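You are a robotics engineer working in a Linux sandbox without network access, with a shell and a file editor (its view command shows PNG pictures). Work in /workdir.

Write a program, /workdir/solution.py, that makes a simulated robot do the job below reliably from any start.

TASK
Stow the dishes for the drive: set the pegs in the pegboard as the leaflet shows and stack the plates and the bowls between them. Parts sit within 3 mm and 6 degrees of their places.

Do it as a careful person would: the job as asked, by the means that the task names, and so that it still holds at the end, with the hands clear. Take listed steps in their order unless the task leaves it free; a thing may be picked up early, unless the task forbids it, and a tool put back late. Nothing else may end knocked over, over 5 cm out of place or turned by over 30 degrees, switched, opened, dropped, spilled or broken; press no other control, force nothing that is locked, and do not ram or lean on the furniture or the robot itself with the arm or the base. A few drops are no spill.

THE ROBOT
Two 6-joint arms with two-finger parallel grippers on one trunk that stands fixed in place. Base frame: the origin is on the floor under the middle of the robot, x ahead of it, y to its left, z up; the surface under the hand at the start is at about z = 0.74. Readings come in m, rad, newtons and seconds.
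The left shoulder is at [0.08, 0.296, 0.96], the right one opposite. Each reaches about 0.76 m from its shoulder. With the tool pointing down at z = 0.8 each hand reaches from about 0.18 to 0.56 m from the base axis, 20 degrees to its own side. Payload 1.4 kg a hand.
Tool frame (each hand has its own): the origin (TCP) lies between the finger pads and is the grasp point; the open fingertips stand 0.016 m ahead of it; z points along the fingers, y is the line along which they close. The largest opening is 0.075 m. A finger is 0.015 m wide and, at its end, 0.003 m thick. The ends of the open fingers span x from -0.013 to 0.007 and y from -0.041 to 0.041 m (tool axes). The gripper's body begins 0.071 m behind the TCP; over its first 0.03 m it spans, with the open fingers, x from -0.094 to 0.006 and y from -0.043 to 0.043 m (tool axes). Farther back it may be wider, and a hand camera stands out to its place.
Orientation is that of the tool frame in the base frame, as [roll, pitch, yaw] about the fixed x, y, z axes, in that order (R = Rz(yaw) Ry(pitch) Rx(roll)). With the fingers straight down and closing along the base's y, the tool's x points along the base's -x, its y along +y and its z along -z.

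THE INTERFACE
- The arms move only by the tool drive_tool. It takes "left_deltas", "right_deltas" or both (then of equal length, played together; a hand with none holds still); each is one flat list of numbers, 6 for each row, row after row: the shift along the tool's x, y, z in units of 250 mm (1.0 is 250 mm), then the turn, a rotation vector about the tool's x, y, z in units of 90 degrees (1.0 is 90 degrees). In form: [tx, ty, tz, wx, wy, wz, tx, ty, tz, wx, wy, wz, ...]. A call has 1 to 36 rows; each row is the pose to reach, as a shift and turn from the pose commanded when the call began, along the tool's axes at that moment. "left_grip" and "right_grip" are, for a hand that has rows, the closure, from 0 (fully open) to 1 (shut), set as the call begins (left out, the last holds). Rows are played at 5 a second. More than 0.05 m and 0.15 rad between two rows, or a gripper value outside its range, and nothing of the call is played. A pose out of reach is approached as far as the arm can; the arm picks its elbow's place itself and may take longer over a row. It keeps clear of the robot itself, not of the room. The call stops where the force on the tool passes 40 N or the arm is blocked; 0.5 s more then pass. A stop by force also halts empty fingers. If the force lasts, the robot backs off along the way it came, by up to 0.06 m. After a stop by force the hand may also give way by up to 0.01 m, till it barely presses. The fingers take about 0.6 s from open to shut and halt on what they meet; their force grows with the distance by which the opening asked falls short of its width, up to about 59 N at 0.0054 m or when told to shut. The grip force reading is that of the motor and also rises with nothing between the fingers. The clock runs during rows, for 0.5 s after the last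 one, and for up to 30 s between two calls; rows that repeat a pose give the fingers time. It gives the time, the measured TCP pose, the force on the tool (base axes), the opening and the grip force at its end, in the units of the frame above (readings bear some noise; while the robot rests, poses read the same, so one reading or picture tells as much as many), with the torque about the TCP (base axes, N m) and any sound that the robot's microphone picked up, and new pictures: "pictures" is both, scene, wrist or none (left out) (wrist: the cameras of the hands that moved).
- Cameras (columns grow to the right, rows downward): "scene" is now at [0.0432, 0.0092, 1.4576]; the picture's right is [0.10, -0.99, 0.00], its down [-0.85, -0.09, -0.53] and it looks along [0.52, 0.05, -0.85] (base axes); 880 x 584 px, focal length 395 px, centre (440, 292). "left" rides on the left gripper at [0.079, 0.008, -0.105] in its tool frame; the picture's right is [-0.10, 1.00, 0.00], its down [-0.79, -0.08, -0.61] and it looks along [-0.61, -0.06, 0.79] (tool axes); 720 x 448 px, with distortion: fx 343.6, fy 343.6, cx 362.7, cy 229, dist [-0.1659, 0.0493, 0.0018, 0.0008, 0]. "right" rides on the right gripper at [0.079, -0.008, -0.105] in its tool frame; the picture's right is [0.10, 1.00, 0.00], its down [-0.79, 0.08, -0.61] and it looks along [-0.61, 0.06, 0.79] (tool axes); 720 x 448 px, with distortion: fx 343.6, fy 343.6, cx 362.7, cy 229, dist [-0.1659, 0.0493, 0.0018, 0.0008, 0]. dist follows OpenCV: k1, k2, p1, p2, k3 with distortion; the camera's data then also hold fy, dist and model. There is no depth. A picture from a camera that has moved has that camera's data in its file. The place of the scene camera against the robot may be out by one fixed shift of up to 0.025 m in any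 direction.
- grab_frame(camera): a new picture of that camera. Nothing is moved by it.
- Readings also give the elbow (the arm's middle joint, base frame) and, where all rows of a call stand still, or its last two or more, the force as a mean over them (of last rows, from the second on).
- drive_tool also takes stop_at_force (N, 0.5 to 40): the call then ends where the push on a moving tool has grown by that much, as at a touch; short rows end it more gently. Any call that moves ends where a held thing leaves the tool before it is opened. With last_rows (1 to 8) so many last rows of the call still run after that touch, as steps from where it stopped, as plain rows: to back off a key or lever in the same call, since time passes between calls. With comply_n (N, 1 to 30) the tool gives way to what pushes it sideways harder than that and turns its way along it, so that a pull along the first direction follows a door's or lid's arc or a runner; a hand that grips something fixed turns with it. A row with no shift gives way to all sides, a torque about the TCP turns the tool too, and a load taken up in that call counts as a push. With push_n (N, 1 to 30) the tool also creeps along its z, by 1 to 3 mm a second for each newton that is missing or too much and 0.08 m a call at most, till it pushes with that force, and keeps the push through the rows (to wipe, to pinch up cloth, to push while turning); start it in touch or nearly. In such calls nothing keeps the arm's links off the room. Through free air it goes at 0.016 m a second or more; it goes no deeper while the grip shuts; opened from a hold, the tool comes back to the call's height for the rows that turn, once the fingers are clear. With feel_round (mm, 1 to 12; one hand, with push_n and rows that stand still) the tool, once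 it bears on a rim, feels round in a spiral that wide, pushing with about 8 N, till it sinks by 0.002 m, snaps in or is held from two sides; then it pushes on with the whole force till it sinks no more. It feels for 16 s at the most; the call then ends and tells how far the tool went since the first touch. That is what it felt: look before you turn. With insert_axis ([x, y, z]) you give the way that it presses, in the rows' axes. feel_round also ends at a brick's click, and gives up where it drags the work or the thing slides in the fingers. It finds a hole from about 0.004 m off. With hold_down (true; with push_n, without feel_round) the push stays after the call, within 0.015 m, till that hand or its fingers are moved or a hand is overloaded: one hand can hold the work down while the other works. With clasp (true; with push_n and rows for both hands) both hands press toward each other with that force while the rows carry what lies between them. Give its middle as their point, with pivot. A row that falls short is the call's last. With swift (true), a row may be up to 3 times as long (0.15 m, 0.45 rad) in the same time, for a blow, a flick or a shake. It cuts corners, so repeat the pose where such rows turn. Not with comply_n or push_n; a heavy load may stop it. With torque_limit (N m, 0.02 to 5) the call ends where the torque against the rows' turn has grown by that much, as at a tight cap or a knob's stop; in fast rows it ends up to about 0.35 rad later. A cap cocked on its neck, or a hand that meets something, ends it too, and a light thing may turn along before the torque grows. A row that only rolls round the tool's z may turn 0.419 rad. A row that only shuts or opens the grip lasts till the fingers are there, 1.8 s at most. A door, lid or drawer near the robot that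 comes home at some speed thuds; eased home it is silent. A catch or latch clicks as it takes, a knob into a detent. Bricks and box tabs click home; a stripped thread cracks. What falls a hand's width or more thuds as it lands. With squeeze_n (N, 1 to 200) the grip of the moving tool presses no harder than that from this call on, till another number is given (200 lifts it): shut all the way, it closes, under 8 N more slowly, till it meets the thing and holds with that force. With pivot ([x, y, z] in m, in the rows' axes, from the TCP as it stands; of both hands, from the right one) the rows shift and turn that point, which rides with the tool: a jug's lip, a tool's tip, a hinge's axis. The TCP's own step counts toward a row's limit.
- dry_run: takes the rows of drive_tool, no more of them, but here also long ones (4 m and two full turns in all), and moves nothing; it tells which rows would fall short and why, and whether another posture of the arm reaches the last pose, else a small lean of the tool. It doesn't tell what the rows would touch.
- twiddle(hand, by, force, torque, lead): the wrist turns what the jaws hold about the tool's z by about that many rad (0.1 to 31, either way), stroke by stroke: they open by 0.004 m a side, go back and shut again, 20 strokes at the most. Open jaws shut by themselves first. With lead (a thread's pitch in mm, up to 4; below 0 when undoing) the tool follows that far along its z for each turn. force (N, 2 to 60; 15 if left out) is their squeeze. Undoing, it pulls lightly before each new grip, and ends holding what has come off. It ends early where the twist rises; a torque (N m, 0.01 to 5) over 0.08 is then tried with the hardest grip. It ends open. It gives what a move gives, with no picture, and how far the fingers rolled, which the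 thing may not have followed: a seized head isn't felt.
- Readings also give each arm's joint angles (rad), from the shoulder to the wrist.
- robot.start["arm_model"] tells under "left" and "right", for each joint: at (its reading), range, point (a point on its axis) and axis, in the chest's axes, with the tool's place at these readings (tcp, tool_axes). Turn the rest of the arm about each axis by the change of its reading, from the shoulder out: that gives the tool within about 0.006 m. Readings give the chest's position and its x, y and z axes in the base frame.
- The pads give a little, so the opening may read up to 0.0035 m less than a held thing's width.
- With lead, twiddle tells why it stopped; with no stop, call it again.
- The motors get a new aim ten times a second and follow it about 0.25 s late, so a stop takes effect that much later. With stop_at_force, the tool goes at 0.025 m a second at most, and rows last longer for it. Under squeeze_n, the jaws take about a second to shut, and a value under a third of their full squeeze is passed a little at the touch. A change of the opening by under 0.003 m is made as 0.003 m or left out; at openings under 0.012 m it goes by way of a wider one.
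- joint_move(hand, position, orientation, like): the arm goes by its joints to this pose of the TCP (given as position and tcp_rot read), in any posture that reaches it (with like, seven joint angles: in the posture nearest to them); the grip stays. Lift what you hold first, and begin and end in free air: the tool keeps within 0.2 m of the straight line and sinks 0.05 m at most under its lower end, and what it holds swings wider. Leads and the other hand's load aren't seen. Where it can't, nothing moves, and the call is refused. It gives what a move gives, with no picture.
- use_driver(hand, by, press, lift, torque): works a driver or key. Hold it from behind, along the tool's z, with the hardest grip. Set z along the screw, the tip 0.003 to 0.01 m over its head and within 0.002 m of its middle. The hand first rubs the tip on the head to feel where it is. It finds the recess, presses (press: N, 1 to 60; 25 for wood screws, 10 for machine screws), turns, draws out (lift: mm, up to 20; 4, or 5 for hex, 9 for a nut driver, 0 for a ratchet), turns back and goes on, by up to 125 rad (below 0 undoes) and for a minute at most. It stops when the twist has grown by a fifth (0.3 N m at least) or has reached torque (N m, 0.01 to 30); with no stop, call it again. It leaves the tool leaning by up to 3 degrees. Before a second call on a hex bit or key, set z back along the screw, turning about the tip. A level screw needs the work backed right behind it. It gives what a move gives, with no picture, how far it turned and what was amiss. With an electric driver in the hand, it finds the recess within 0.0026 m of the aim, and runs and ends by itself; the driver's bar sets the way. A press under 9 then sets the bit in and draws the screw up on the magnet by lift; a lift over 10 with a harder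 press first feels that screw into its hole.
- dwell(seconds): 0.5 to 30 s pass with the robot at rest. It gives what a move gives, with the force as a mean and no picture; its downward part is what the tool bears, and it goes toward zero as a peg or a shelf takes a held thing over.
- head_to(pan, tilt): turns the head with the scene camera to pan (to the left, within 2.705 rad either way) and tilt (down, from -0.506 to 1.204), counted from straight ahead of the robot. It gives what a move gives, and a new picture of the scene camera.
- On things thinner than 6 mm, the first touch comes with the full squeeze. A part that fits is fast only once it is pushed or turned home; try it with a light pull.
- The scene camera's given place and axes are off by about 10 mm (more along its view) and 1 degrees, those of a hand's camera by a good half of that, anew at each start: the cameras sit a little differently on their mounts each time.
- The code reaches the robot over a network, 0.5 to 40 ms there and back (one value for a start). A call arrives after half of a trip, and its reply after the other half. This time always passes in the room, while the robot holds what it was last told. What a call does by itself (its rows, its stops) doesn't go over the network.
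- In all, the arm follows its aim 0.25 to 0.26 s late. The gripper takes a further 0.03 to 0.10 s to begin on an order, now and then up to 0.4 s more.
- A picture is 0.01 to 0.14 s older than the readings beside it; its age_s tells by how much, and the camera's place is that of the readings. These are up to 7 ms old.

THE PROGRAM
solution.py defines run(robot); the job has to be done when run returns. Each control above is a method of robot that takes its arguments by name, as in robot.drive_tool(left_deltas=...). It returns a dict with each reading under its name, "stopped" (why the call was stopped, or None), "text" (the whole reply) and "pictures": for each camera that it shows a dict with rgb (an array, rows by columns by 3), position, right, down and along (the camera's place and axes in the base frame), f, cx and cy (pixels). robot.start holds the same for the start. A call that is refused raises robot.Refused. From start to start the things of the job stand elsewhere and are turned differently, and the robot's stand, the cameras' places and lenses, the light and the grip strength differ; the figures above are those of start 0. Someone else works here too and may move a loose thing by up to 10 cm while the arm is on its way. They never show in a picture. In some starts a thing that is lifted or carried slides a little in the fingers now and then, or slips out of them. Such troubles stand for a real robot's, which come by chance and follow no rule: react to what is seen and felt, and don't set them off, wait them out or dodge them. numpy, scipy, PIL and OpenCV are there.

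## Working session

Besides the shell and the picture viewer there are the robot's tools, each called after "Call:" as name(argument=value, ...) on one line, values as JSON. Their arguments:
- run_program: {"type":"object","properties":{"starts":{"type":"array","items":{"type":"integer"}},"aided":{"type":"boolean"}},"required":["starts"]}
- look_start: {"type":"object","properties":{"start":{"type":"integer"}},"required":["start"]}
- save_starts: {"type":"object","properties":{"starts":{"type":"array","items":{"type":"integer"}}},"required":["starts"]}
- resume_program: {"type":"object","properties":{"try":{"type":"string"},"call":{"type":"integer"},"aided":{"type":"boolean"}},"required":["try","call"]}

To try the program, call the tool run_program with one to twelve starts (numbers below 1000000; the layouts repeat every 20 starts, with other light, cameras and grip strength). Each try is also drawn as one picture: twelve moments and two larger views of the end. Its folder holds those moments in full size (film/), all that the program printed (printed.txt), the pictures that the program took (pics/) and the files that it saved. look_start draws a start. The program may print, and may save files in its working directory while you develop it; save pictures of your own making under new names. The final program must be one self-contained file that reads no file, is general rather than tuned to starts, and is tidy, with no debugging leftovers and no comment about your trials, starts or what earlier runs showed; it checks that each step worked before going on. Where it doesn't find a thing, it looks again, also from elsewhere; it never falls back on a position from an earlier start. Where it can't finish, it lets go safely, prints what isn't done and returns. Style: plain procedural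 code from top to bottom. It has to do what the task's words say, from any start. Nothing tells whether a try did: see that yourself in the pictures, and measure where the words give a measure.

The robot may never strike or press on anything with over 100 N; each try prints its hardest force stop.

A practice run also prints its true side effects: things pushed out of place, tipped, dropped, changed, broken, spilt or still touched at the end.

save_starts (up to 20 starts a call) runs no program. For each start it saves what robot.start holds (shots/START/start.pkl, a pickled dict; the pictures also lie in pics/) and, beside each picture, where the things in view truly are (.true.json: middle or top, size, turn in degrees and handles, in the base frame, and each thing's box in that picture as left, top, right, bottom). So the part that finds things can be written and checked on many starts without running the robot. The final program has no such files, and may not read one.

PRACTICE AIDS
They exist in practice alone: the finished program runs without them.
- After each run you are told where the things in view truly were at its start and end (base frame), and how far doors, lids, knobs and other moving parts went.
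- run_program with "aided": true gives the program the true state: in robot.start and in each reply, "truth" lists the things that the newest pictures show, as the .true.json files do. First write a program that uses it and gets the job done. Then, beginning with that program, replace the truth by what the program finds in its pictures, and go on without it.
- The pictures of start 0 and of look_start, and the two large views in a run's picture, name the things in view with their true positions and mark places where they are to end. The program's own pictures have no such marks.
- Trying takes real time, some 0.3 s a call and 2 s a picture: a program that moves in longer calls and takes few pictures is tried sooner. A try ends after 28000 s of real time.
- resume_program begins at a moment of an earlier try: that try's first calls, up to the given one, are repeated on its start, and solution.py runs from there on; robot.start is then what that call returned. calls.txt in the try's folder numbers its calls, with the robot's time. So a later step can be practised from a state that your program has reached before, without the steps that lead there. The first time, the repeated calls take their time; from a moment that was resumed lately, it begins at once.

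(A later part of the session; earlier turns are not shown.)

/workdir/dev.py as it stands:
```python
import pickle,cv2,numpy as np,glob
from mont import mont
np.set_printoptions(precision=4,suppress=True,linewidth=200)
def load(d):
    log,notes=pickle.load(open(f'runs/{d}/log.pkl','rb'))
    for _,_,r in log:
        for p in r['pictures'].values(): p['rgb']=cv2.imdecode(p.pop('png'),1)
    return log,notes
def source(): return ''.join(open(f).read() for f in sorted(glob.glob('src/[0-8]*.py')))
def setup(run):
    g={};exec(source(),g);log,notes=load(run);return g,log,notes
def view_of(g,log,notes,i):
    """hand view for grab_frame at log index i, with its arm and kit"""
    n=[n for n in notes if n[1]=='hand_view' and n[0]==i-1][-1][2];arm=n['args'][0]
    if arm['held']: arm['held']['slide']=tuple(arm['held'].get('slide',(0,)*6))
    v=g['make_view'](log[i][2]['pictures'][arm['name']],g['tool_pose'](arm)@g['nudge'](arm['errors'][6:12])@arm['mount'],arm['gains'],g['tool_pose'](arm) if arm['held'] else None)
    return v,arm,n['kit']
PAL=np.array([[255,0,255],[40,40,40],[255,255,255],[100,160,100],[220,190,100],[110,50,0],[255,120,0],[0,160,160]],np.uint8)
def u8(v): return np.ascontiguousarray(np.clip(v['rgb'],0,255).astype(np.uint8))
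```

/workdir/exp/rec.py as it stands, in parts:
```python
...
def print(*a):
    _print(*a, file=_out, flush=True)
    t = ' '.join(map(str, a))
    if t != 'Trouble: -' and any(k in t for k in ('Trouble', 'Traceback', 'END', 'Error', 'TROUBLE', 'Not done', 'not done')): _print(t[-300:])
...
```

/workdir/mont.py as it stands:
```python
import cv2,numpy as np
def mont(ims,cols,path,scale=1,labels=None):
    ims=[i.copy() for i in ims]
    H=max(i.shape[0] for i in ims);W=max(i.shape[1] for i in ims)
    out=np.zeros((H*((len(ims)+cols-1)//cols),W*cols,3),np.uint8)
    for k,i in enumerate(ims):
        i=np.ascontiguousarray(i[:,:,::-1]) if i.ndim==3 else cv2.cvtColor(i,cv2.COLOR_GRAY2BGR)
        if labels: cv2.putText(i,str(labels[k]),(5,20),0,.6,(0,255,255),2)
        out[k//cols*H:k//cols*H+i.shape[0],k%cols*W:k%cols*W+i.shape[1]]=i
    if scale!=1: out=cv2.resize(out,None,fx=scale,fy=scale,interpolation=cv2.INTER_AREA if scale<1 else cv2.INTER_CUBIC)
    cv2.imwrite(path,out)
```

```bash
cd /workdir && cat show.py && python3 show.py 031_start190 106 112 130 135 -c; cat ed.py; cat lay.py | head -30
```

```text
import sys
from dev import *
g,log,notes=setup(sys.argv[1]);ims=[];lab=[]
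cl='-c' in sys.argv
for a in sys.argv[2:]:
    if a=='-c':continue
    i=int(a);P=log[i][2]['pictures']
    if 'scene' in P: ims.append(P['scene']['rgb'][100:548,100:820]);lab.append(a);continue
    v,arm,kit=view_of(g,log,notes,i);ims.append(u8(v));lab.append(a)
    if cl: ims.append(PAL[v['classes']]);lab.append(a)
mont(ims,2 if len(ims)<5 else 3,'tmp/a.png',1 if len(ims)<5 else .8,lab)
def sub(f,a,b):
    f='src/'+[x for x in __import__('os').listdir('src') if x.startswith(f)][0]
    s=open(f).read();assert s.count(a)==1,(f,a,s.count(a));open(f,'w').write(s.replace(a,b))
def fn(f,name,new):
    """replace a whole top-level function"""
    import re
    f='src/'+[x for x in __import__('os').listdir('src') if x.startswith(f)][0]
    s=open(f).read();m=re.search(r'^def %s\(.*?(?=^\S|\Z)'%name,s,re.S|re.M);assert m,(f,name)
    m=re.compile(r'^def %s\([^\n]*\n(?:(?: [^\n]*)?\n)*'%name,re.M).search(s)
    open(f,'w').write(s[:m.start()]+(new.strip('\n')+'\n\n\n' if new else '')+s[m.end():])
import json,numpy as np,glob
def things(s):
    out=[]
    for c in('scene','left','right'):
        for t in json.load(open(f'shots/{s}/pics/000_{c}.true.json'))['things']:
            if not any(t['name']==o['name'] and np.allclose(t['centre'],o['centre'],atol=.002) for o in out): out.append(t)
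    return out
if __name__=='__main__':
  for s in range(20):
    T=things(s);f=lambda n:[t for t in T if t['name']==n]
    b=f('dish pegboard')[0];pg=f('short peg')+f('tall peg');pg.sort(key=lambda t:-t['centre'][1])
    print(s,'B',b['centre'][:2],b['yaw']+90,'H',pg[0]['centre'][:2],pg[-1]['centre'][:2],len(pg),'P',[t['centre'][:2] for t in f('camping plate')],'W',[t['centre'][:2] for t in f('camping bowl')])
```

View /workdir/tmp/a.png

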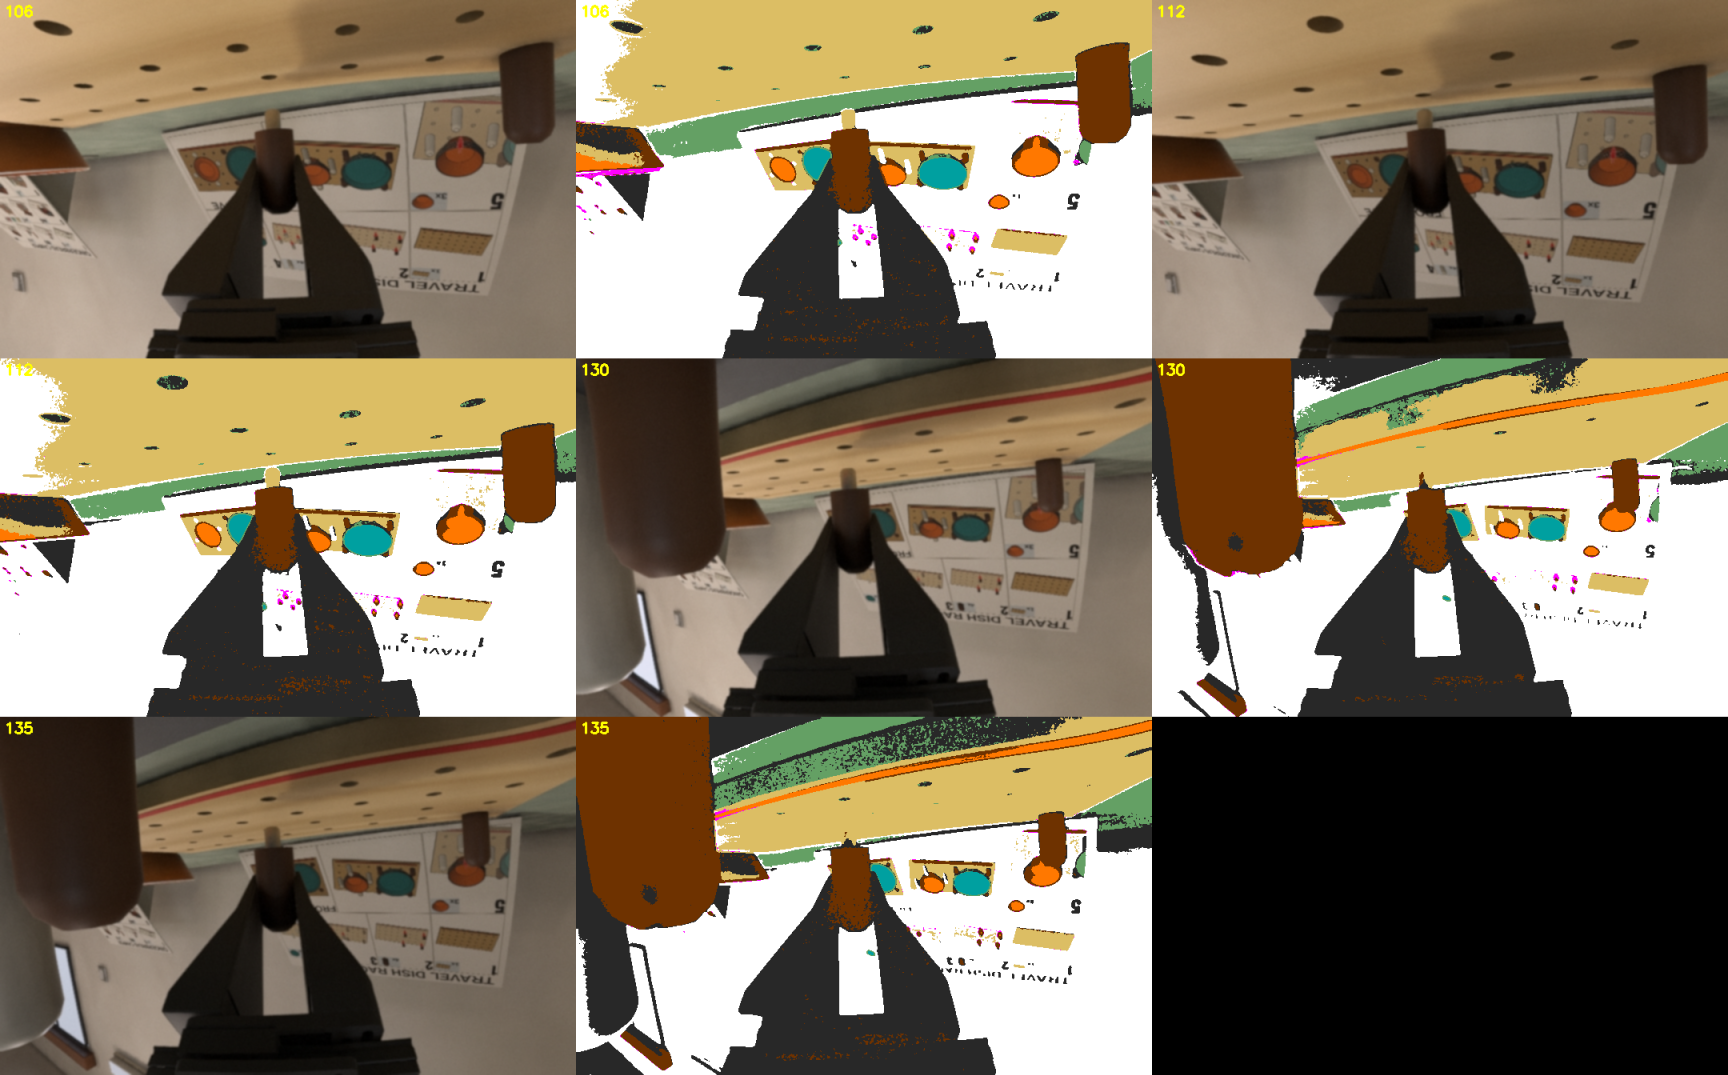

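```bash
cd /workdir && cat dev.py; cat fitshow.py; cat heldstat.py
```

```text
import pickle,cv2,numpy as np,glob
from mont import mont
np.set_printoptions(precision=4,suppress=True,linewidth=200)
def load(d):
    log,notes=pickle.load(open(f'runs/{d}/log.pkl','rb'))
    for _,_,r in log:
        for p in r['pictures'].values(): p['rgb']=cv2.imdecode(p.pop('png'),1)
    return log,notes
def source(): return ''.join(open(f).read() for f in sorted(glob.glob('src/[0-8]*.py')))
def setup(run):
    g={};exec(source(),g);log,notes=load(run);return g,log,notes
def view_of(g,log,notes,i):
    """hand view for grab_frame at log index i, with its arm and kit"""
    n=[n for n in notes if n[1]=='hand_view' and n[0]==i-1][-1][2];arm=n['args'][0]
    if arm['held']: arm['held']['slide']=tuple(arm['held'].get('slide',(0,)*6))
    v=g['make_view'](log[i][2]['pictures'][arm['name']],g['tool_pose'](arm)@g['nudge'](arm['errors'][6:12])@arm['mount'],arm['gains'],g['tool_pose'](arm) if arm['held'] else None)
    return v,arm,n['kit']
PAL=np.array([[255,0,255],[40,40,40],[255,255,255],[100,160,100],[220,190,100],[110,50,0],[255,120,0],[0,160,160]],np.uint8)
def u8(v): return np.ascontiguousarray(np.clip(v['rgb'],0,255).astype(np.uint8))
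import sys
from dev import *
g,log,notes=setup(sys.argv[1]);globals().update(g);ims=[]
for a in sys.argv[2:]:
    v,arm,kit=view_of(g,log,notes,int(a));kind=arm['held']['kind'];
    try: P=held_pose(arm,v)
    except Trouble: P=tool_pose(arm)@arm['held']['hold']
    pts,nor,ed,w=(trace_peg if kind in PEG_LENGTH else trace_rim)(v,P,kind,2)
    px=project(v,apply(P,pts));c=np.int32(px.mean(0));o=np.maximum(c-90,0);S=3
    for base in (u8(v),PAL[v['classes']]):
        im=cv2.resize(base[o[1]:o[1]+180,o[0]:o[0]+180],None,fx=S,fy=S,interpolation=cv2.INTER_CUBIC)
        for p,e,ww in zip(px,ed,w):
            cv2.circle(im,tuple(np.int32((p-o+.5)*S).tolist()),1,(0,255,0),-1)
            if ww>.25: cv2.circle(im,tuple(np.int32((e-o+.5)*S).tolist()),1,(255,0,0),-1)
        ims.append(im)
mont(ims,len(ims) if len(ims)<3 else 4,'tmp/a.png',1 if len(ims)<3 else .85)
import sys
from dev import *
from multiprocessing import Pool
def one(run):
    g,log,notes=setup(run);globals().update(g);out=[];cur=None
    for i,tag,k in notes:
        if tag=='take': cur=None
        if tag!='hand_view' or not k['args'][0]['held']: continue
        if k['args'][0]['held']['kind'] not in PEG_LENGTH: continue
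        v,arm,kit=view_of(g,log,notes,i+1);kind=arm['held']['kind']
        if cur is None: cur={'taken':arm['held']['taken'],'n':0}
        cur['n']+=1
        if cur['n']>3: continue
        P0=tool_pose(arm)@cur['taken']
        P,ag=fit_body(v,kind,P0,P0,np.array([0.003, 0.0005, 0.003, 0.008, 0.03, 1e-4]),(6,3,2,2))
        out.append((run,i+1,kind,cur['n'],ag,*(pose_error(invert(P0)@P,np.eye(4))*[1000,1000,1000,57,57,57])[[0,2,4]]))
    return out
if __name__=='__main__':
    runs=[r[5:] for r in sorted(sum([glob.glob('runs/'+a+'_start*') for a in sys.argv[1:]],[]))]
    with Pool(2) as p: R=sum(p.map(one,runs),[])
    pickle.dump(R,open('tmp/heldstat.pkl','wb'))
    for kind in('short','tall'):
        A=np.array([r[4:] for r in R if r[2]==kind]);print(kind,len(A),'ag pct',np.percentile(A[:,0],[0,2,5,10,25,50]).round(2),'mean',A[:,1:].mean(0).round(2),'std',A[:,1:].std(0).round(2),'max',np.abs(A[:,1:]).max(0).round(1))
    for r in R:
        if r[4]<.36 or abs(r[5])>3.5 or abs(r[6])>3.5 or abs(r[7])>4: print(r[:4],np.round(r[4:],2))
```

```bash
cd /workdir && python3 fitshow.py 031_start190 106 112 130 135
```

```text
(no output)
```

View /workdir/tmp/a.png

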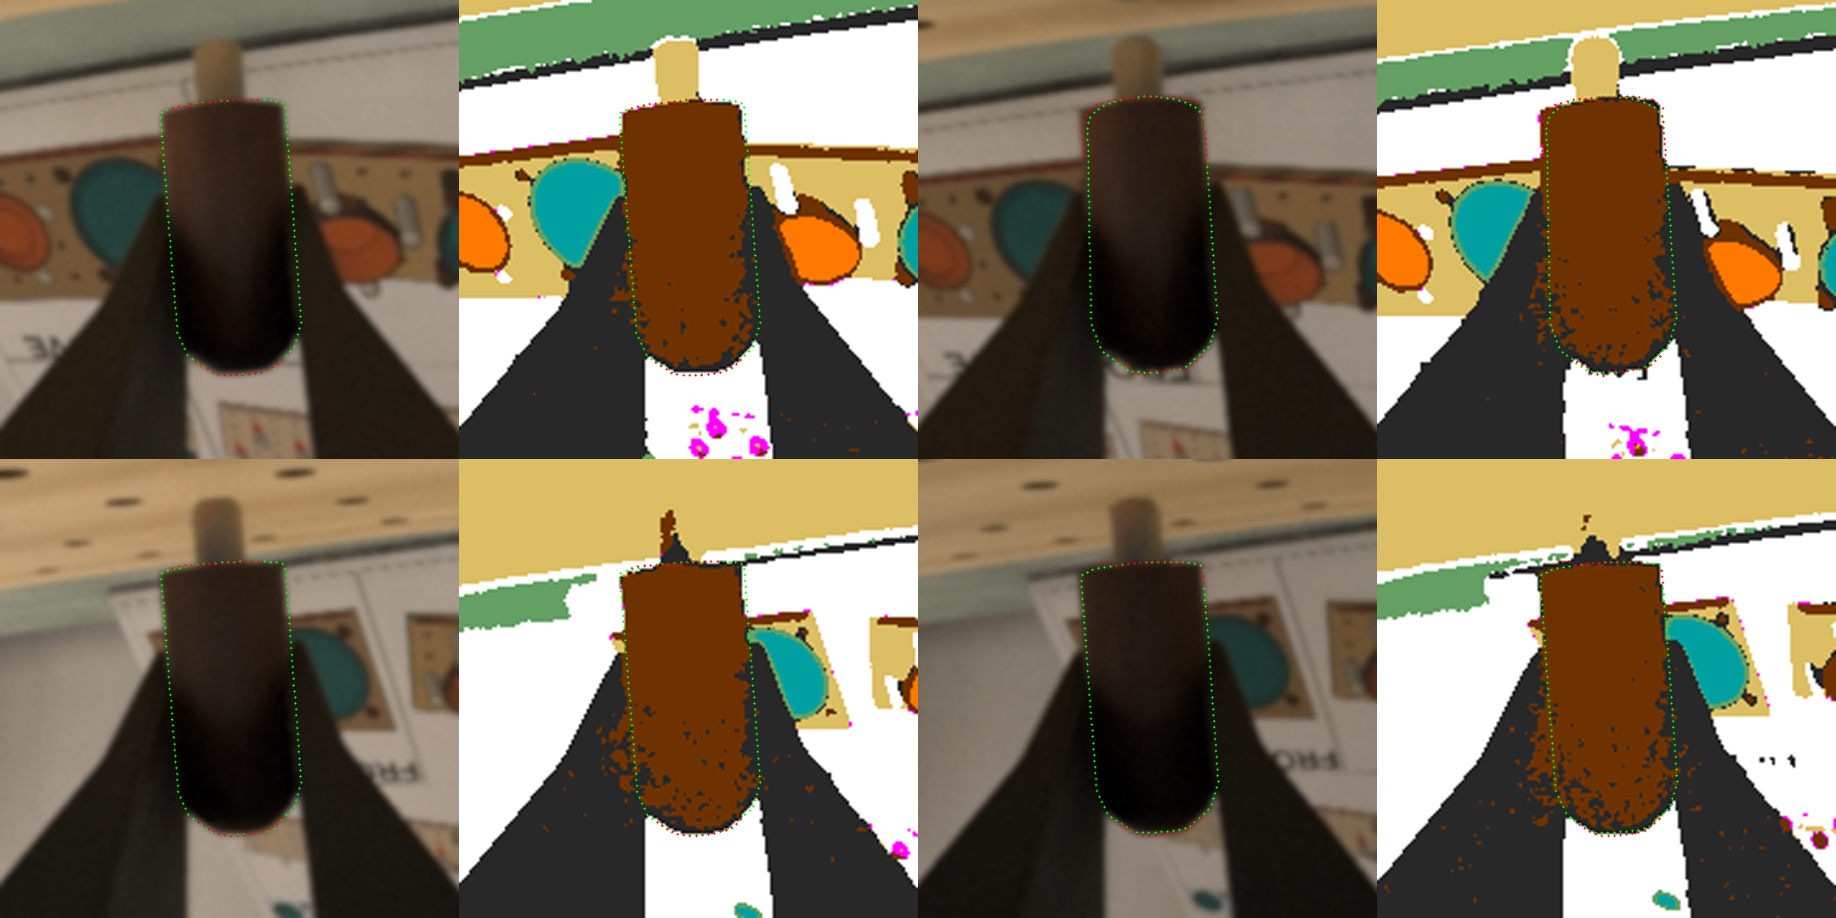

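```bash
cd /workdir && grep -n "Trouble\|plan \|transfer\|!!\|fault" runs/031_start190/trace.txt | cut -c1-170 | tail -42; cat viserr.py
```

```text
38:26    plan ('right', 4.0, [476.4, 132.4, 756.0], [623.6, -103.7, 754.0], -45.0)
82:63 transfer ======== short t=111 real=211
83:63    plan ('left', 5.6, [488.9, 211.2, 756.2], [701.0, 172.9, 754.0], -55.0)
119:95    check_place fault 0.13
120:95 transfer ======== short t=155 real=277
121:95    plan ('left', 7.3, [540.8, -87.8, 755.9], [682.2, 54.4, 754.0], -55.0)
134:114 !! stopped in row 33 (left hand): the arm was blocked; the commanded pose is now the measured one []
135:Trouble: the left arm was held up (stopped in row 33 (left hand): the arm was blocked; the commanded pose is now the measured one)
143:116 transfer ======== short t=205 real=354
144:Trouble: the short peg is not seen in the hand
152:121 transfer ======== short t=219 real=380
266:Trouble: the short peg is not seen in the hand
274:242 transfer ======== short t=366 real=648
275:Trouble: the short peg is not seen in the hand
283:247 transfer ======== short t=383 real=678
319:Trouble: the short peg is not seen in the hand
327:284 transfer ======== short t=429 real=762
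328:Trouble: the short peg is not seen in the hand
336:289 transfer ======== short t=446 real=796
402:Trouble: the short peg is not seen in the hand
410:369 transfer ======== short t=566 real=1004
452:402    check_place fault 0.12
453:402 transfer ======== short t=608 real=1079
454:402    plan ('left', 7.2, [469.2, 92.5, 756.0], [668.7, 59.4, 754.0], -55.0)
475:427    check_place fault 0.22
476:427 transfer ======== short t=642 real=1130
477:427    plan ('left', 1.8, [449.6, -25.8, 756.1], [567.6, 195.7, 754.0], -25.0)
502:457    check_place fault 0.13
503:457 transfer ======== tall t=682 real=1186
504:457    plan ('right', 6.4, [482.6, 171.8, 755.9], [657.0, -19.7, 754.0], -55.0)
542:Trouble: the tall peg could not be lined up
550:520 transfer ======== tall t=777 real=1312
583:Trouble: the tall peg could not be lined up
591:567 transfer ======== tall t=840 real=1419
626:Trouble: the tall peg could not be lined up
634:614 transfer ======== tall t=904 real=1529
667:Trouble: the tall peg could not be lined up
675:657 transfer ======== tall t=964 real=1623
715:Trouble: the tall peg could not be lined up
718:725 !! None ['heard: thud, thud']
import sys,copy
from dev import *
from multiprocessing import Pool
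exec(source())
for f in sys.argv[1:] if __name__=="__main__" else []:
    if f.endswith('.py'): exec(open(f).read())
D=pickle.load(open('tmp/relviews.pkl','rb'))
def mk(d):
    arm=copy.deepcopy(d['arm']);p=dict(d['pic']);p['rgb']=cv2.imdecode(p['png'],1);tool=tool_pose(arm)
    return make_view(p,tool@nudge(arm['errors'][6:12])@arm['mount'],arm['gains'],tool if arm['held'] else None),arm
def one(d):
    d['spot']=d['spot']-(d['kind']=='plate')*.0005*UP;v,arm=mk(d);kind=d['kind'];n=find_board(v,arm['board'])[1];kit=d['kit']
    if 'placed' not in kit: kit['placed']={tuple(hole_places(x)):k for x,k in kit['pegs'].items()}
    B=board_from(kit,arm,v);S=B@frame(d['spot'])
    if arm['held']: P=held_pose(arm,v)
    else: P,ag=fit_body(v,kind,S,S,np.array([0.004,0.004,0.004,0.07,0.07,1e-4]))
    if not arm['held']:
        ray=S[:3,3]-v['pose'][:3,3];P=shifted(P,-ray*(P[2,3]-S[2,3])/ray[2])
    E=invert(B)@P;e=apply(E,-DISH[kind]['height']/2*UP)-d['true']
    if not arm['held']: e[:2]=(E[:3,3]-d['true'])[:2]
    ray=unit(E[:3,3]-apply(invert(B),v['pose'][:3,3]));a=unit(ray*[1,1,0])
    return 1000*e@a,1000*e@np.cross(UP,a),1000*e[2],n
if __name__=='__main__':
    with Pool(2) as p: R=np.array(p.map(one,D))
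    K=np.array([(d['kind']=='bowl',d['when']) for d in D])
    for b in (0,1):
      for w in (0,1):
        for few in (0,1):
            m=(K[:,0]==b)&(K[:,1]==w)&((R[:,3]<8)==few)
            if m.any(): print('bowl ' if b else 'plate','after ' if w else 'before','track' if few else 'find ',m.sum(),'mean',R[m,:3].mean(0).round(2),'std',R[m,:3].std(0).round(2),'max',np.hypot(*R[m,:2].T).max().round(1))
    print('rms',np.sqrt((R[:,:2]**2).sum(1).mean()).round(3))
    for d,r in zip(D,R):
        if np.hypot(*r[:2])>1.7: print(d['run'],d['i'],d['kind'],d['layer'],d['when'],r.round(1))
```

```bash
cd /workdir && sed -n 504,545p runs/031_start190/trace.txt | sed 's/, /,/g; s/  */ /g' | cut -c1-150; python3 fitshow.py 031_start190 $(awk '$2=="sight" && $1>457 && $1<520 {print $1}' runs/031_start190/trace.txt | head -4)
```

```text
457 plan ('right',6.4,[482.6,171.8,755.9],[657.0,-19.7,754.0],-55.0)
461 find_things [([-2.2,3.0,0.9],0.2)]
462 settle ([-10.9,3.8],3.1)
464 settle ([-7.0,6.6],-1.3)
466 set_fingers (18.9,55.8)
470 find_board (11,([-0.4,0.5,-0.6],[-0.2,-0.1,-0.2]))
470 sight ('thing',[9.1,-10.0,11.2],'axis',[-1.2,-0.2],'hold',[37.5,-0.0,37.6],0.44)
471 settle ([-5.8,12.6],-15.6)
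475 settle ([-8.2,15.5],-17.0)
476 find_board (11,([1.6,-3.4,0.3],[0.0,0.0,-0.1]))
476 sight ('thing',[12.6,-8.8,16.7],'axis',[-0.5,-2.1],'hold',[37.5,0.0,37.7],0.44)
477 settle ([-5.7,10.9],-15.1)
480 settle ([-4.7,11.5],-14.6)
481 find_board (11,([0.8,-0.1,1.4],[-0.0,-0.2,-0.1]))
481 sight ('thing',[9.4,-8.7,13.0],'axis',[-0.3,-1.8],'hold',[37.4,0.0,37.8],0.44)
482 settle ([-6.1,11.9],-18.8)
486 settle ([-6.3,13.6],-20.4)
487 find_board (11,([0.0,-0.3,0.0],[-0.0,-0.0,-0.0]))
487 sight ('thing',[13.2,-9.6,20.2],'axis',[-0.6,-1.9],'hold',[37.4,0.0,37.8],0.44)
488 settle ([-6.9,10.3],-20.5)
492 settle ([-8.6,18.8],-21.4)
493 find_board (10,([-1.0,0.1,0.1],[0.0,0.1,0.2]))
493 sight ('thing',[17.3,-15.0,21.4],'axis',[-0.6,-2.3],'hold',[37.4,0.0,37.7],0.44)
494 settle ([-6.7,10.5],-19.3)
498 settle ([-8.3,18.3],-19.6)
499 find_board (11,([0.2,0.2,-0.1],[0.0,0.0,0.0]))
499 sight ('thing',[15.5,-14.9,19.6],'axis',[-0.5,-2.1],'hold',[37.5,0.0,37.6],0.41)
500 settle ([-6.5,11.7],-19.8)
504 settle ([-8.1,17.3],-21.1)
505 find_board (10,([0.3,-0.2,-0.1],[-0.0,-0.0,-0.1]))
505 sight ('thing',[15.5,-13.2,21.1],'axis',[-0.5,-2.6],'hold',[37.5,0.0,37.6],0.41)
506 settle ([-6.2,11.1],-5.5)
510 settle ([-8.1,17.7],-6.1)
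511 find_board (10,([-0.6,0.2,-1.1],[0.0,0.1,0.1]))
511 sight ('thing',[12.7,-16.1,7.3],'axis',[0.7,-1.6],'hold',[37.6,0.1,37.5],0.36)
515 lower (769.9,'off',-7.9,[675.1,-56.8,762.0])
516 settle ([-6.2,11.5],-9.4)
518 settle ([-3.3,7.6],-10.3)
Trouble: the tall peg could not be lined up
518 draw_back 
520 find_board (27,([0.1,-0.0,0.0],[0.0,-0.0,-0.0]))
520 find_things 4
```

View /workdir/tmp/a.png

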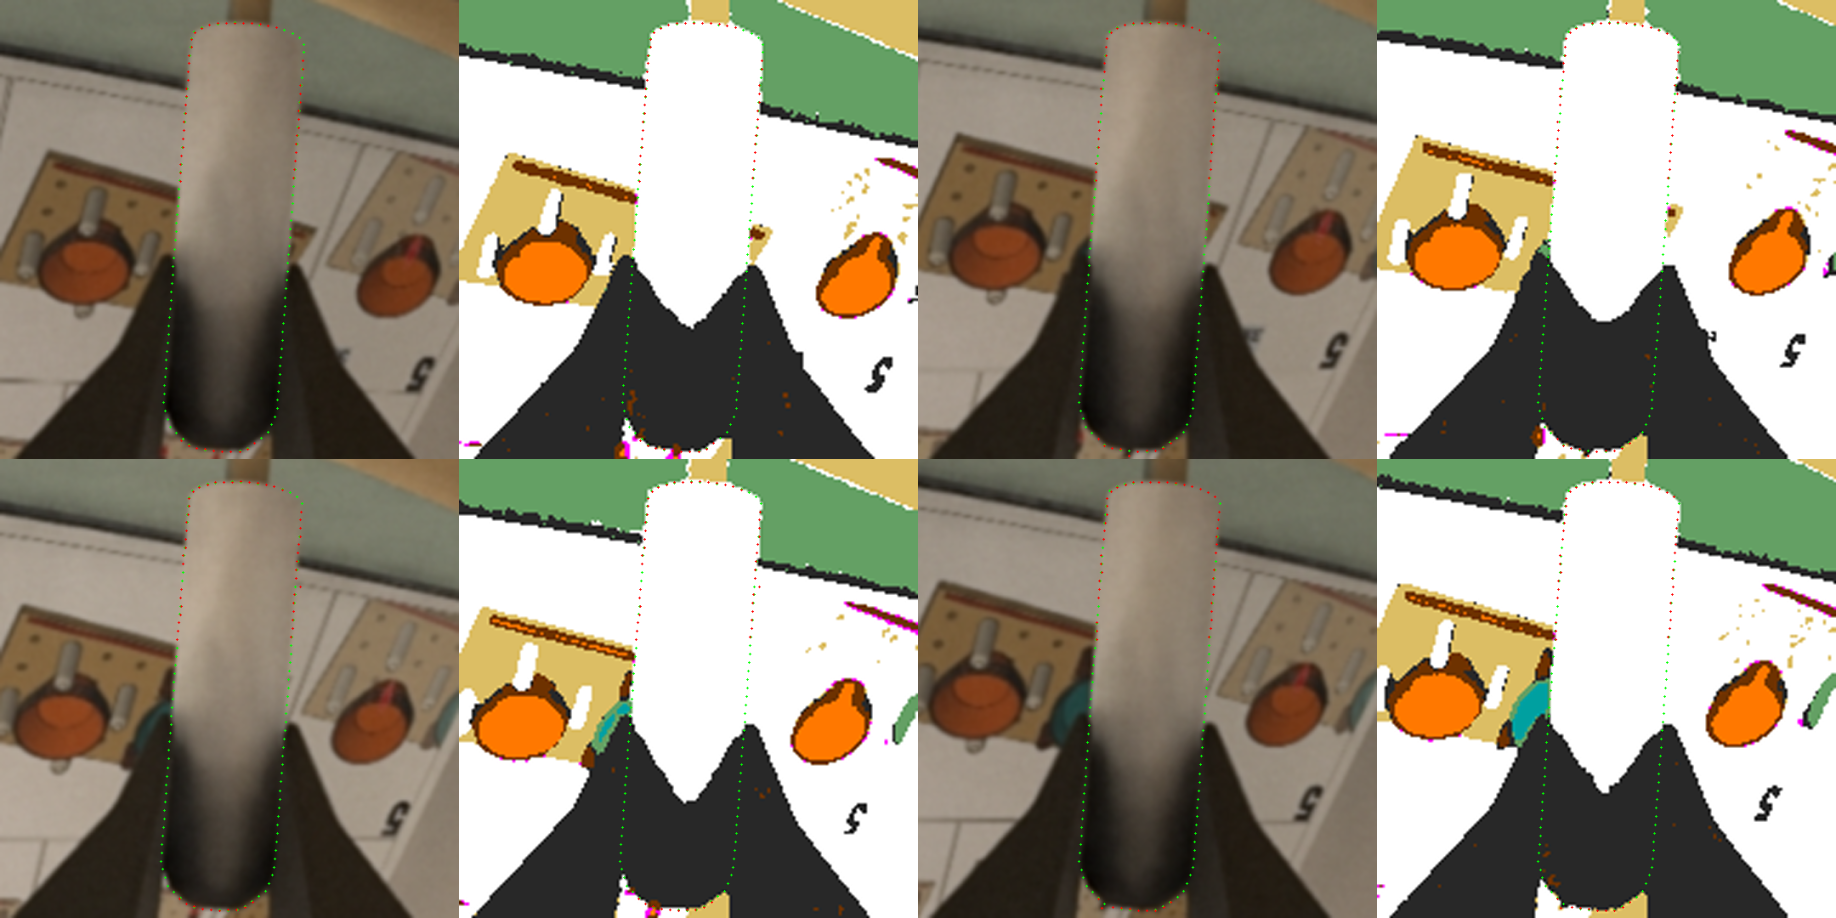

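```bash
cd /workdir && cat > tmp/q1.py <<'E'
from dev import *
log,notes=pickle.load(open('runs/031_start190/log.pkl','rb'))
for i in (60,61,62,63,64,100,111,112,113,114,115,116,117,118,200,456,457,458):
    n,kw,r=log[i];print(i,n,[k for k in kw],r.get('right_position'),r.get('right_joint angles'))
print(log[114][2]['text'])
print(log[113][2]['text'])
E
PYTHONPATH=.:$PYTHONPATH python3 tmp/q1.py; grep -l "arm was blocked\|stopped in row" runs/0[23]*/trace.txt
```

```text
60 drive_tool ['right_deltas', 'right_grip'] [0.5432, -0.0744, 0.7896] [0.489, 0.763, 0.0, 1.744, -0.138, 1.812, 0.288]
61 drive_tool ['right_deltas'] [0.5446, -0.0729, 0.8274] [0.49, 0.681, 0.0, 1.714, -0.031, 1.812, 0.288]
62 drive_tool ['right_deltas'] [0.1858, -0.3919, 1.0012] [-0.653, -0.288, 0.0, 1.984, 1.429, 1.546, -0.007]
63 grab_frame ['camera'] None None
64 drive_tool ['left_deltas', 'left_grip'] [0.1851, -0.3914, 1.0009] [-0.654, -0.288, 0.0, 1.984, 1.431, 1.546, -0.009]
100 drive_tool ['left_deltas'] [0.1831, -0.3902, 0.9997] [-0.658, -0.29, 0.0, 1.993, 1.433, 1.545, -0.012]
111 drive_tool ['left_deltas'] [0.1828, -0.39, 0.9995] [-0.66, -0.291, 0.0, 1.995, 1.433, 1.543, -0.012]
112 grab_frame ['camera'] None None
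113 drive_tool ['left_deltas'] [0.1826, -0.3897, 0.9997] [-0.66, -0.291, 0.0, 1.995, 1.435, 1.543, -0.012]
114 drive_tool ['left_deltas'] [0.1827, -0.3899, 0.9995] [-0.66, -0.291, 0.0, 1.995, 1.433, 1.545, -0.012]
115 drive_tool ['left_deltas'] [0.1827, -0.3899, 0.9995] [-0.66, -0.291, 0.0, 1.995, 1.433, 1.545, -0.012]
116 grab_frame ['camera'] None None
117 drive_tool ['left_deltas'] [0.1827, -0.39, 0.9995] [-0.66, -0.291, 0.0, 1.995, 1.433, 1.545, -0.012]
118 drive_tool ['left_deltas'] [0.1827, -0.3899, 0.9995] [-0.66, -0.291, 0.0, 1.995, 1.433, 1.545, -0.012]
200 drive_tool ['left_deltas'] [0.1826, -0.3898, 0.9995] [-0.66, -0.291, 0.0, 1.995, 1.433, 1.545, -0.012]
456 drive_tool ['left_deltas'] [0.1825, -0.3897, 0.9996] [-0.66, -0.291, 0.0, 1.995, 1.435, 1.543, -0.012]
457 grab_frame ['camera'] None None
458 drive_tool ['left_deltas'] [0.1825, -0.3897, 0.9996] [-0.66, -0.291, 0.0, 1.995, 1.435, 1.543, -0.012]
time_s: 198.4
left_position: [0.6199, 0.0954, 0.7936]
left_tcp_rot: [3.059, 0.445, 2.709]
left_force: [-3.2, 1.6, 1.4]
left_mean force: [0.79, -0.44, 9.31]
left_ft_torque: [-0.04, -0.06, -0.01]
left_gripper_width: 0.0189
left_gripper_force: 56.1
left_joint angles: [0.37, 1.403, 0.0, 0.311, 0.979, 1.625, -0.058]
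left_elbow: [0.3211, 0.199, 1.0039]
right_position: [0.1827, -0.3899, 0.9995]
right_tcp_rot: [3.115, 0.005, 2.494]
right_force: [0.6, 0.5, -1.0]
right_mean force: [1.21, -0.29, 0.37]
right_ft_torque: [0.0, -0.01, 0.0]
right_gripper_width: 0.0307
right_gripper_force: 0.1
right_joint angles: [-0.66, -0.291, 0.0, 1.995, 1.433, 1.545, -0.012]
right_elbow: [0.016, -0.266, 1.2129]
left joints allow a turn about the tool's z of: [1.92, -2.094]
chest position: [0.0001, -0.0, 0.9601]
chest axes: [[1.0, 0.0, 0.0], [0.0, 1.0, 0.0], [0.0, 0.0, 1.0]]
head pan, tilt: [0.157, 0.979]
stops so far: 1
stopped in row 33 (left hand): the arm was blocked; the commanded pose is now the measured one
time_s: 190.8
left_position: [0.6347, 0.09, 0.7902]
left_tcp_rot: [3.046, 0.607, 2.702]
left_force: [-11.3, 3.8, 4.1]
left_ft_torque: [0.04, -0.17, -0.05]
left_gripper_width: 0.0189
left_gripper_force: 56.0
left_joint angles: [0.37, 1.169, 0.0, 0.848, 0.513, 1.627, -0.058]
left_elbow: [0.3051, 0.2049, 1.0631]
right_position: [0.1826, -0.3897, 0.9997]
right_tcp_rot: [3.114, 0.005, 2.494]
right_force: [1.4, -0.5, 0.0]
right_ft_torque: [-0.1, 0.02, -0.05]
right_gripper_width: 0.0307
right_gripper_force: 0.0
right_joint angles: [-0.66, -0.291, 0.0, 1.995, 1.435, 1.543, -0.012]
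right_elbow: [0.016, -0.266, 1.2129]
left joints allow a turn about the tool's z of: [1.92, -2.094]
chest position: [0.0001, -0.0, 0.9601]
chest axes: [[1.0, 0.0, 0.0], [0.0, 1.0, 0.0], [0.0, 0.0, 1.0]]
head pan, tilt: [0.157, 0.979]
runs/021_start18/trace.txt
runs/025_start35/trace.txt
runs/025_start36/trace.txt
runs/029_start14/trace.txt
runs/030_start107/trace.txt
runs/030_start110/trace.txt
runs/031_start190/trace.txt
```

```bash
cd /workdir && cat tmp/cmdchain.py; PYTHONPATH=.:$PYTHONPATH python3 tmp/cmdchain.py 031_start190 right 50 480 | tail -40; grep -n "stopped in row\|Trouble" runs/021_start18/trace.txt runs/025_start3[56]/trace.txt runs/029_start14/trace.txt runs/030_start1{07,10}/trace.txt | cut -c1-200
```

```text
import sys
from dev import *
run,h,a,b=sys.argv[1],sys.argv[2],int(sys.argv[3]),int(sys.argv[4])
g,log,notes=setup(run)
globals().update(g)
np.set_printoptions(precision=3,suppress=True,linewidth=200)
class R: start=log[0][2]
arm=[k for i,t,k in notes if t=='transfer'][0]['arms'][h=='right']
r=log[0][2];read_arm(arm,r);cmd=forward(arm,arm['q'])[0];q=arm['q']
for i,(n,kw,r) in enumerate(log):
    if n=='drive_tool' and h+'_deltas' in kw:
        d=np.array(kw[h+'_deltas']).reshape(-1,6)[-1]
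        cmd=cmd@nudge(d*([.25]*3+[np.pi/2]*3));read_arm(arm,r)
        if r['stopped']: cmd=forward(arm,arm['q'])[0]
        if a<=i<=b:
            print(i,len(kw[h+'_deltas'])//6,inverse(arm,cmd,arm['q'],forward)[0]-arm['q'],r[h+'_force'],'OOR' if 'out of reach' in r['text'] else '')
51 7 [ 0.02  -0.009  0.031  0.098 -0.027  0.019] [10.1, 1.0, -1.0] 
53 7 [ 0.023 -0.014  0.041  0.092 -0.028  0.021] [11.2, 2.4, -1.0] 
55 7 [ 0.02  -0.007  0.032  0.096 -0.034  0.018] [11.4, 1.0, -0.9] 
57 6 [ 0.024 -0.008  0.036  0.095 -0.031  0.017] [10.8, 1.6, -1.0] 
59 2 [ 0.004 -0.008  0.001  0.005 -0.008  0.005] [2.2, 0.4, -2.6] 
60 4 [ 0.002 -0.008 -0.     0.002 -0.005  0.004] [-0.7, -0.1, -1.3] 
61 10 [ 0.001 -0.031 -0.015  0.013 -0.005  0.003] [-0.2, -1.0, -3.8] 
62 22 [-0.003 -0.012  0.021  0.01  -0.014 -0.012] [4.3, -0.2, 2.6] 
459 26 [ 0.022  0.011 -0.01  -0.025  0.015  0.021] [-8.9, -9.7, 0.0] 
460 7 [ 0.021  0.012  0.023 -0.024  0.013  0.021] [0.4, -0.4, 4.5] 
462 11 [0.021 0.015 0.008 0.022 0.012 0.014] [-0.2, -0.4, 2.5] 
463 6 [ 0.01  -0.046 -0.004  0.023 -0.008  0.004] [5.4, 7.9, -4.2] 
464 4 [ 0.011 -0.047 -0.003  0.011 -0.     0.004] [2.9, 4.1, -3.6] 
465 2 [ 0.006 -0.036 -0.004  0.012 -0.003  0.003] [0.9, 2.8, -2.0] 
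466 4 [ 0.006 -0.035 -0.004  0.011  0.007  0.003] [2.2, 4.7, -0.2] 
467 5 [ 0.01  -0.05  -0.026  0.023  0.009  0.004] [-2.0, 0.9, -4.7] 
468 17 [ 0.016  0.024 -0.03   0.018 -0.01   0.002] [-13.1, -5.5, -0.5] 
469 6 [ 0.021  0.018  0.011 -0.022  0.01   0.024] [0.0, -1.3, 3.3] 
471 7 [ 0.023  0.017 -0.019  0.011  0.011  0.024] [-11.8, -6.4, 1.4] 
472 6 [ 0.009  0.015 -0.007  0.001 -0.015  0.01 ] [-9.0, -2.9, 1.7] 
473 3 [ 0.008  0.013 -0.001 -0.021 -0.011  0.009] [-14.0, -4.5, 1.7] 
474 3 [ 0.008  0.012  0.    -0.009  0.009  0.009] [-11.0, -4.0, 2.1] 
475 3 [ 0.007  0.012  0.001 -0.021 -0.009  0.009] [-10.7, -2.8, 2.1] 
477 7 [ 0.021 -0.043  0.011 -0.017  0.013 -0.001] [13.0, 4.4, -1.9] 
478 5 [ 0.009 -0.028 -0.001  0.008 -0.016  0.   ] [2.0, 1.7, -2.1] 
479 3 [ 0.008 -0.027 -0.001 -0.025 -0.014  0.003] [-2.7, -0.7, -1.8] 
480 3 [ 0.011 -0.027 -0.001 -0.027  0.013  0.003] [0.4, 0.2, -1.2] 
runs/021_start18/trace.txt:264:259 !! stopped in row 5 (left hand): the held thing left the tool; the commanded pose is now the measured one []
runs/021_start18/trace.txt:265:Trouble: the left arm was held up (stopped in row 5 (left hand): the held thing left the tool; the commanded pose is now the measured one)
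runs/021_start18/trace.txt:317:305 !! stopped in row 6 (left hand): the held thing left the tool; the commanded pose is now the measured one []
runs/021_start18/trace.txt:318:Trouble: the left arm was held up (stopped in row 6 (left hand): the held thing left the tool; the commanded pose is now the measured one)
runs/025_start35/trace.txt:388:370 !! stopped in row 15 (right hand): the held thing left the tool; the commanded pose is now the measured one []
runs/025_start35/trace.txt:389:Trouble: the right arm was held up (stopped in row 15 (right hand): the held thing left the tool; the commanded pose is now the measured one)
runs/025_start35/trace.txt:401:Trouble: the bowl is not where it was
runs/025_start36/trace.txt:416:393 !! stopped in row 19 (right hand): the held thing left the tool; the commanded pose is now the measured one []
runs/025_start36/trace.txt:417:Trouble: the right arm was held up (stopped in row 19 (right hand): the held thing left the tool; the commanded pose is now the measured one)
runs/025_start36/trace.txt:698:Trouble: the bowl could not be lined up
runs/025_start36/trace.txt:791:Trouble: the bowl could not be lined up
runs/025_start36/trace.txt:874:Trouble: the bowl could not be lined up
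runs/025_start36/trace.txt:955:Trouble: the bowl could not be lined up
runs/025_start36/trace.txt:1048:Trouble: the bowl is not seen in its place
runs/025_start36/trace.txt:1079:Trouble: the bowl is not where it was
runs/025_start36/trace.txt:1110:Trouble: the bowl is not where it was
runs/025_start36/trace.txt:1141:Trouble: the bowl is not where it was
runs/025_start36/trace.txt:1172:Trouble: the bowl is not where it was
runs/029_start14/trace.txt:36:21 !! stopped in row 7 (right hand): the held thing left the tool; the commanded pose is now the measured one []
runs/029_start14/trace.txt:37:Trouble: the right arm was held up (stopped in row 7 (right hand): the held thing left the tool; the commanded pose is now the measured one)
runs/030_start107/trace.txt:475:441 !! stopped in row 8 (left hand): the held thing left the tool; the commanded pose is now the measured one []
runs/030_start107/trace.txt:476:Trouble: the left arm was held up (stopped in row 8 (left hand): the held thing left the tool; the commanded pose is now the measured one)
runs/030_start110/trace.txt:403:394 !! stopped in row 10 (right hand): the held thing left the tool; the commanded pose is now the measured one []
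runs/030_start110/trace.txt:404:Trouble: the right arm was held up (stopped in row 10 (right hand): the held thing left the tool; the commanded pose is now the measured one)
runs/030_start110/trace.txt:490:478 !! stopped in row 11 (right hand): the held thing left the tool; the commanded pose is now the measured one []
runs/030_start110/trace.txt:491:Trouble: the right arm was held up (stopped in row 11 (right hand): the held thing left the tool; the commanded pose is now the measured one)
```

```bash
cd /workdir && sed -i "s/^for i,(n,kw,r) in enumerate(log):/for i,(n,kw,r) in enumerate(log):\n    if len(sys.argv)>5 and r.get('stopped') and h+'_deltas' not in kw: read_arm(arm,r);cmd=forward(arm,arm['q'])[0]/" tmp/cmdchain.py && PYTHONPATH=.:$PYTHONPATH python3 tmp/cmdchain.py 031_start190 right 455 480 both | tail -40; echo; PYTHONPATH=.:$PYTHONPATH python3 tmp/cmdchain.py 025_start36 left 380 800 | head -12;  echo; PYTHONPATH=.:$PYTHONPATH python3 tmp/cmdchain.py 025_start36 left 380 800 both | head -12
```

```text
459 26 [ 0.005  0.019 -0.004 -0.029  0.013  0.012] [-8.9, -9.7, 0.0] 
460 7 [ 0.003  0.022  0.028 -0.028  0.011  0.011] [0.4, -0.4, 4.5] 
462 11 [0.003 0.024 0.013 0.018 0.01  0.003] [-0.2, -0.4, 2.5] 
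463 6 [-0.007 -0.036  0.001  0.02  -0.01  -0.006] [5.4, 7.9, -4.2] 
464 4 [-0.007 -0.038  0.001  0.008 -0.003 -0.006] [2.9, 4.1, -3.6] 
465 2 [-0.012 -0.026  0.     0.009 -0.005 -0.007] [0.9, 2.8, -2.0] 
466 4 [-0.012 -0.025  0.     0.009  0.004 -0.007] [2.2, 4.7, -0.2] 
467 5 [-0.007 -0.04  -0.021  0.02   0.006 -0.006] [-2.0, 0.9, -4.7] 
468 17 [ 0.     0.037 -0.041  0.024 -0.009 -0.011] [-13.1, -5.5, -0.5] 
469 6 [ 0.004  0.031  0.001 -0.017  0.009  0.011] [0.0, -1.3, 3.3] 
471 7 [ 0.006  0.03  -0.029  0.016  0.011  0.011] [-11.8, -6.4, 1.4] 
472 6 [-0.008  0.028 -0.018  0.008 -0.015 -0.003] [-9.0, -2.9, 1.7] 
473 3 [-0.009  0.027 -0.012 -0.014 -0.011 -0.004] [-14.0, -4.5, 1.7] 
474 3 [-0.009  0.026 -0.011 -0.003  0.009 -0.004] [-11.0, -4.0, 2.1] 
475 3 [-0.01   0.025 -0.011 -0.014 -0.009 -0.004] [-10.7, -2.8, 2.1] 
477 7 [ 0.004 -0.03   0.001 -0.012  0.013 -0.014] [13.0, 4.4, -1.9] 
478 5 [-0.008 -0.015 -0.012  0.015 -0.016 -0.013] [2.0, 1.7, -2.1] 
479 3 [-0.009 -0.014 -0.012 -0.017 -0.014 -0.01 ] [-2.7, -0.7, -1.8] 
480 3 [-0.006 -0.013 -0.013 -0.02   0.013 -0.01 ] [0.4, 0.2, -1.2] 
```

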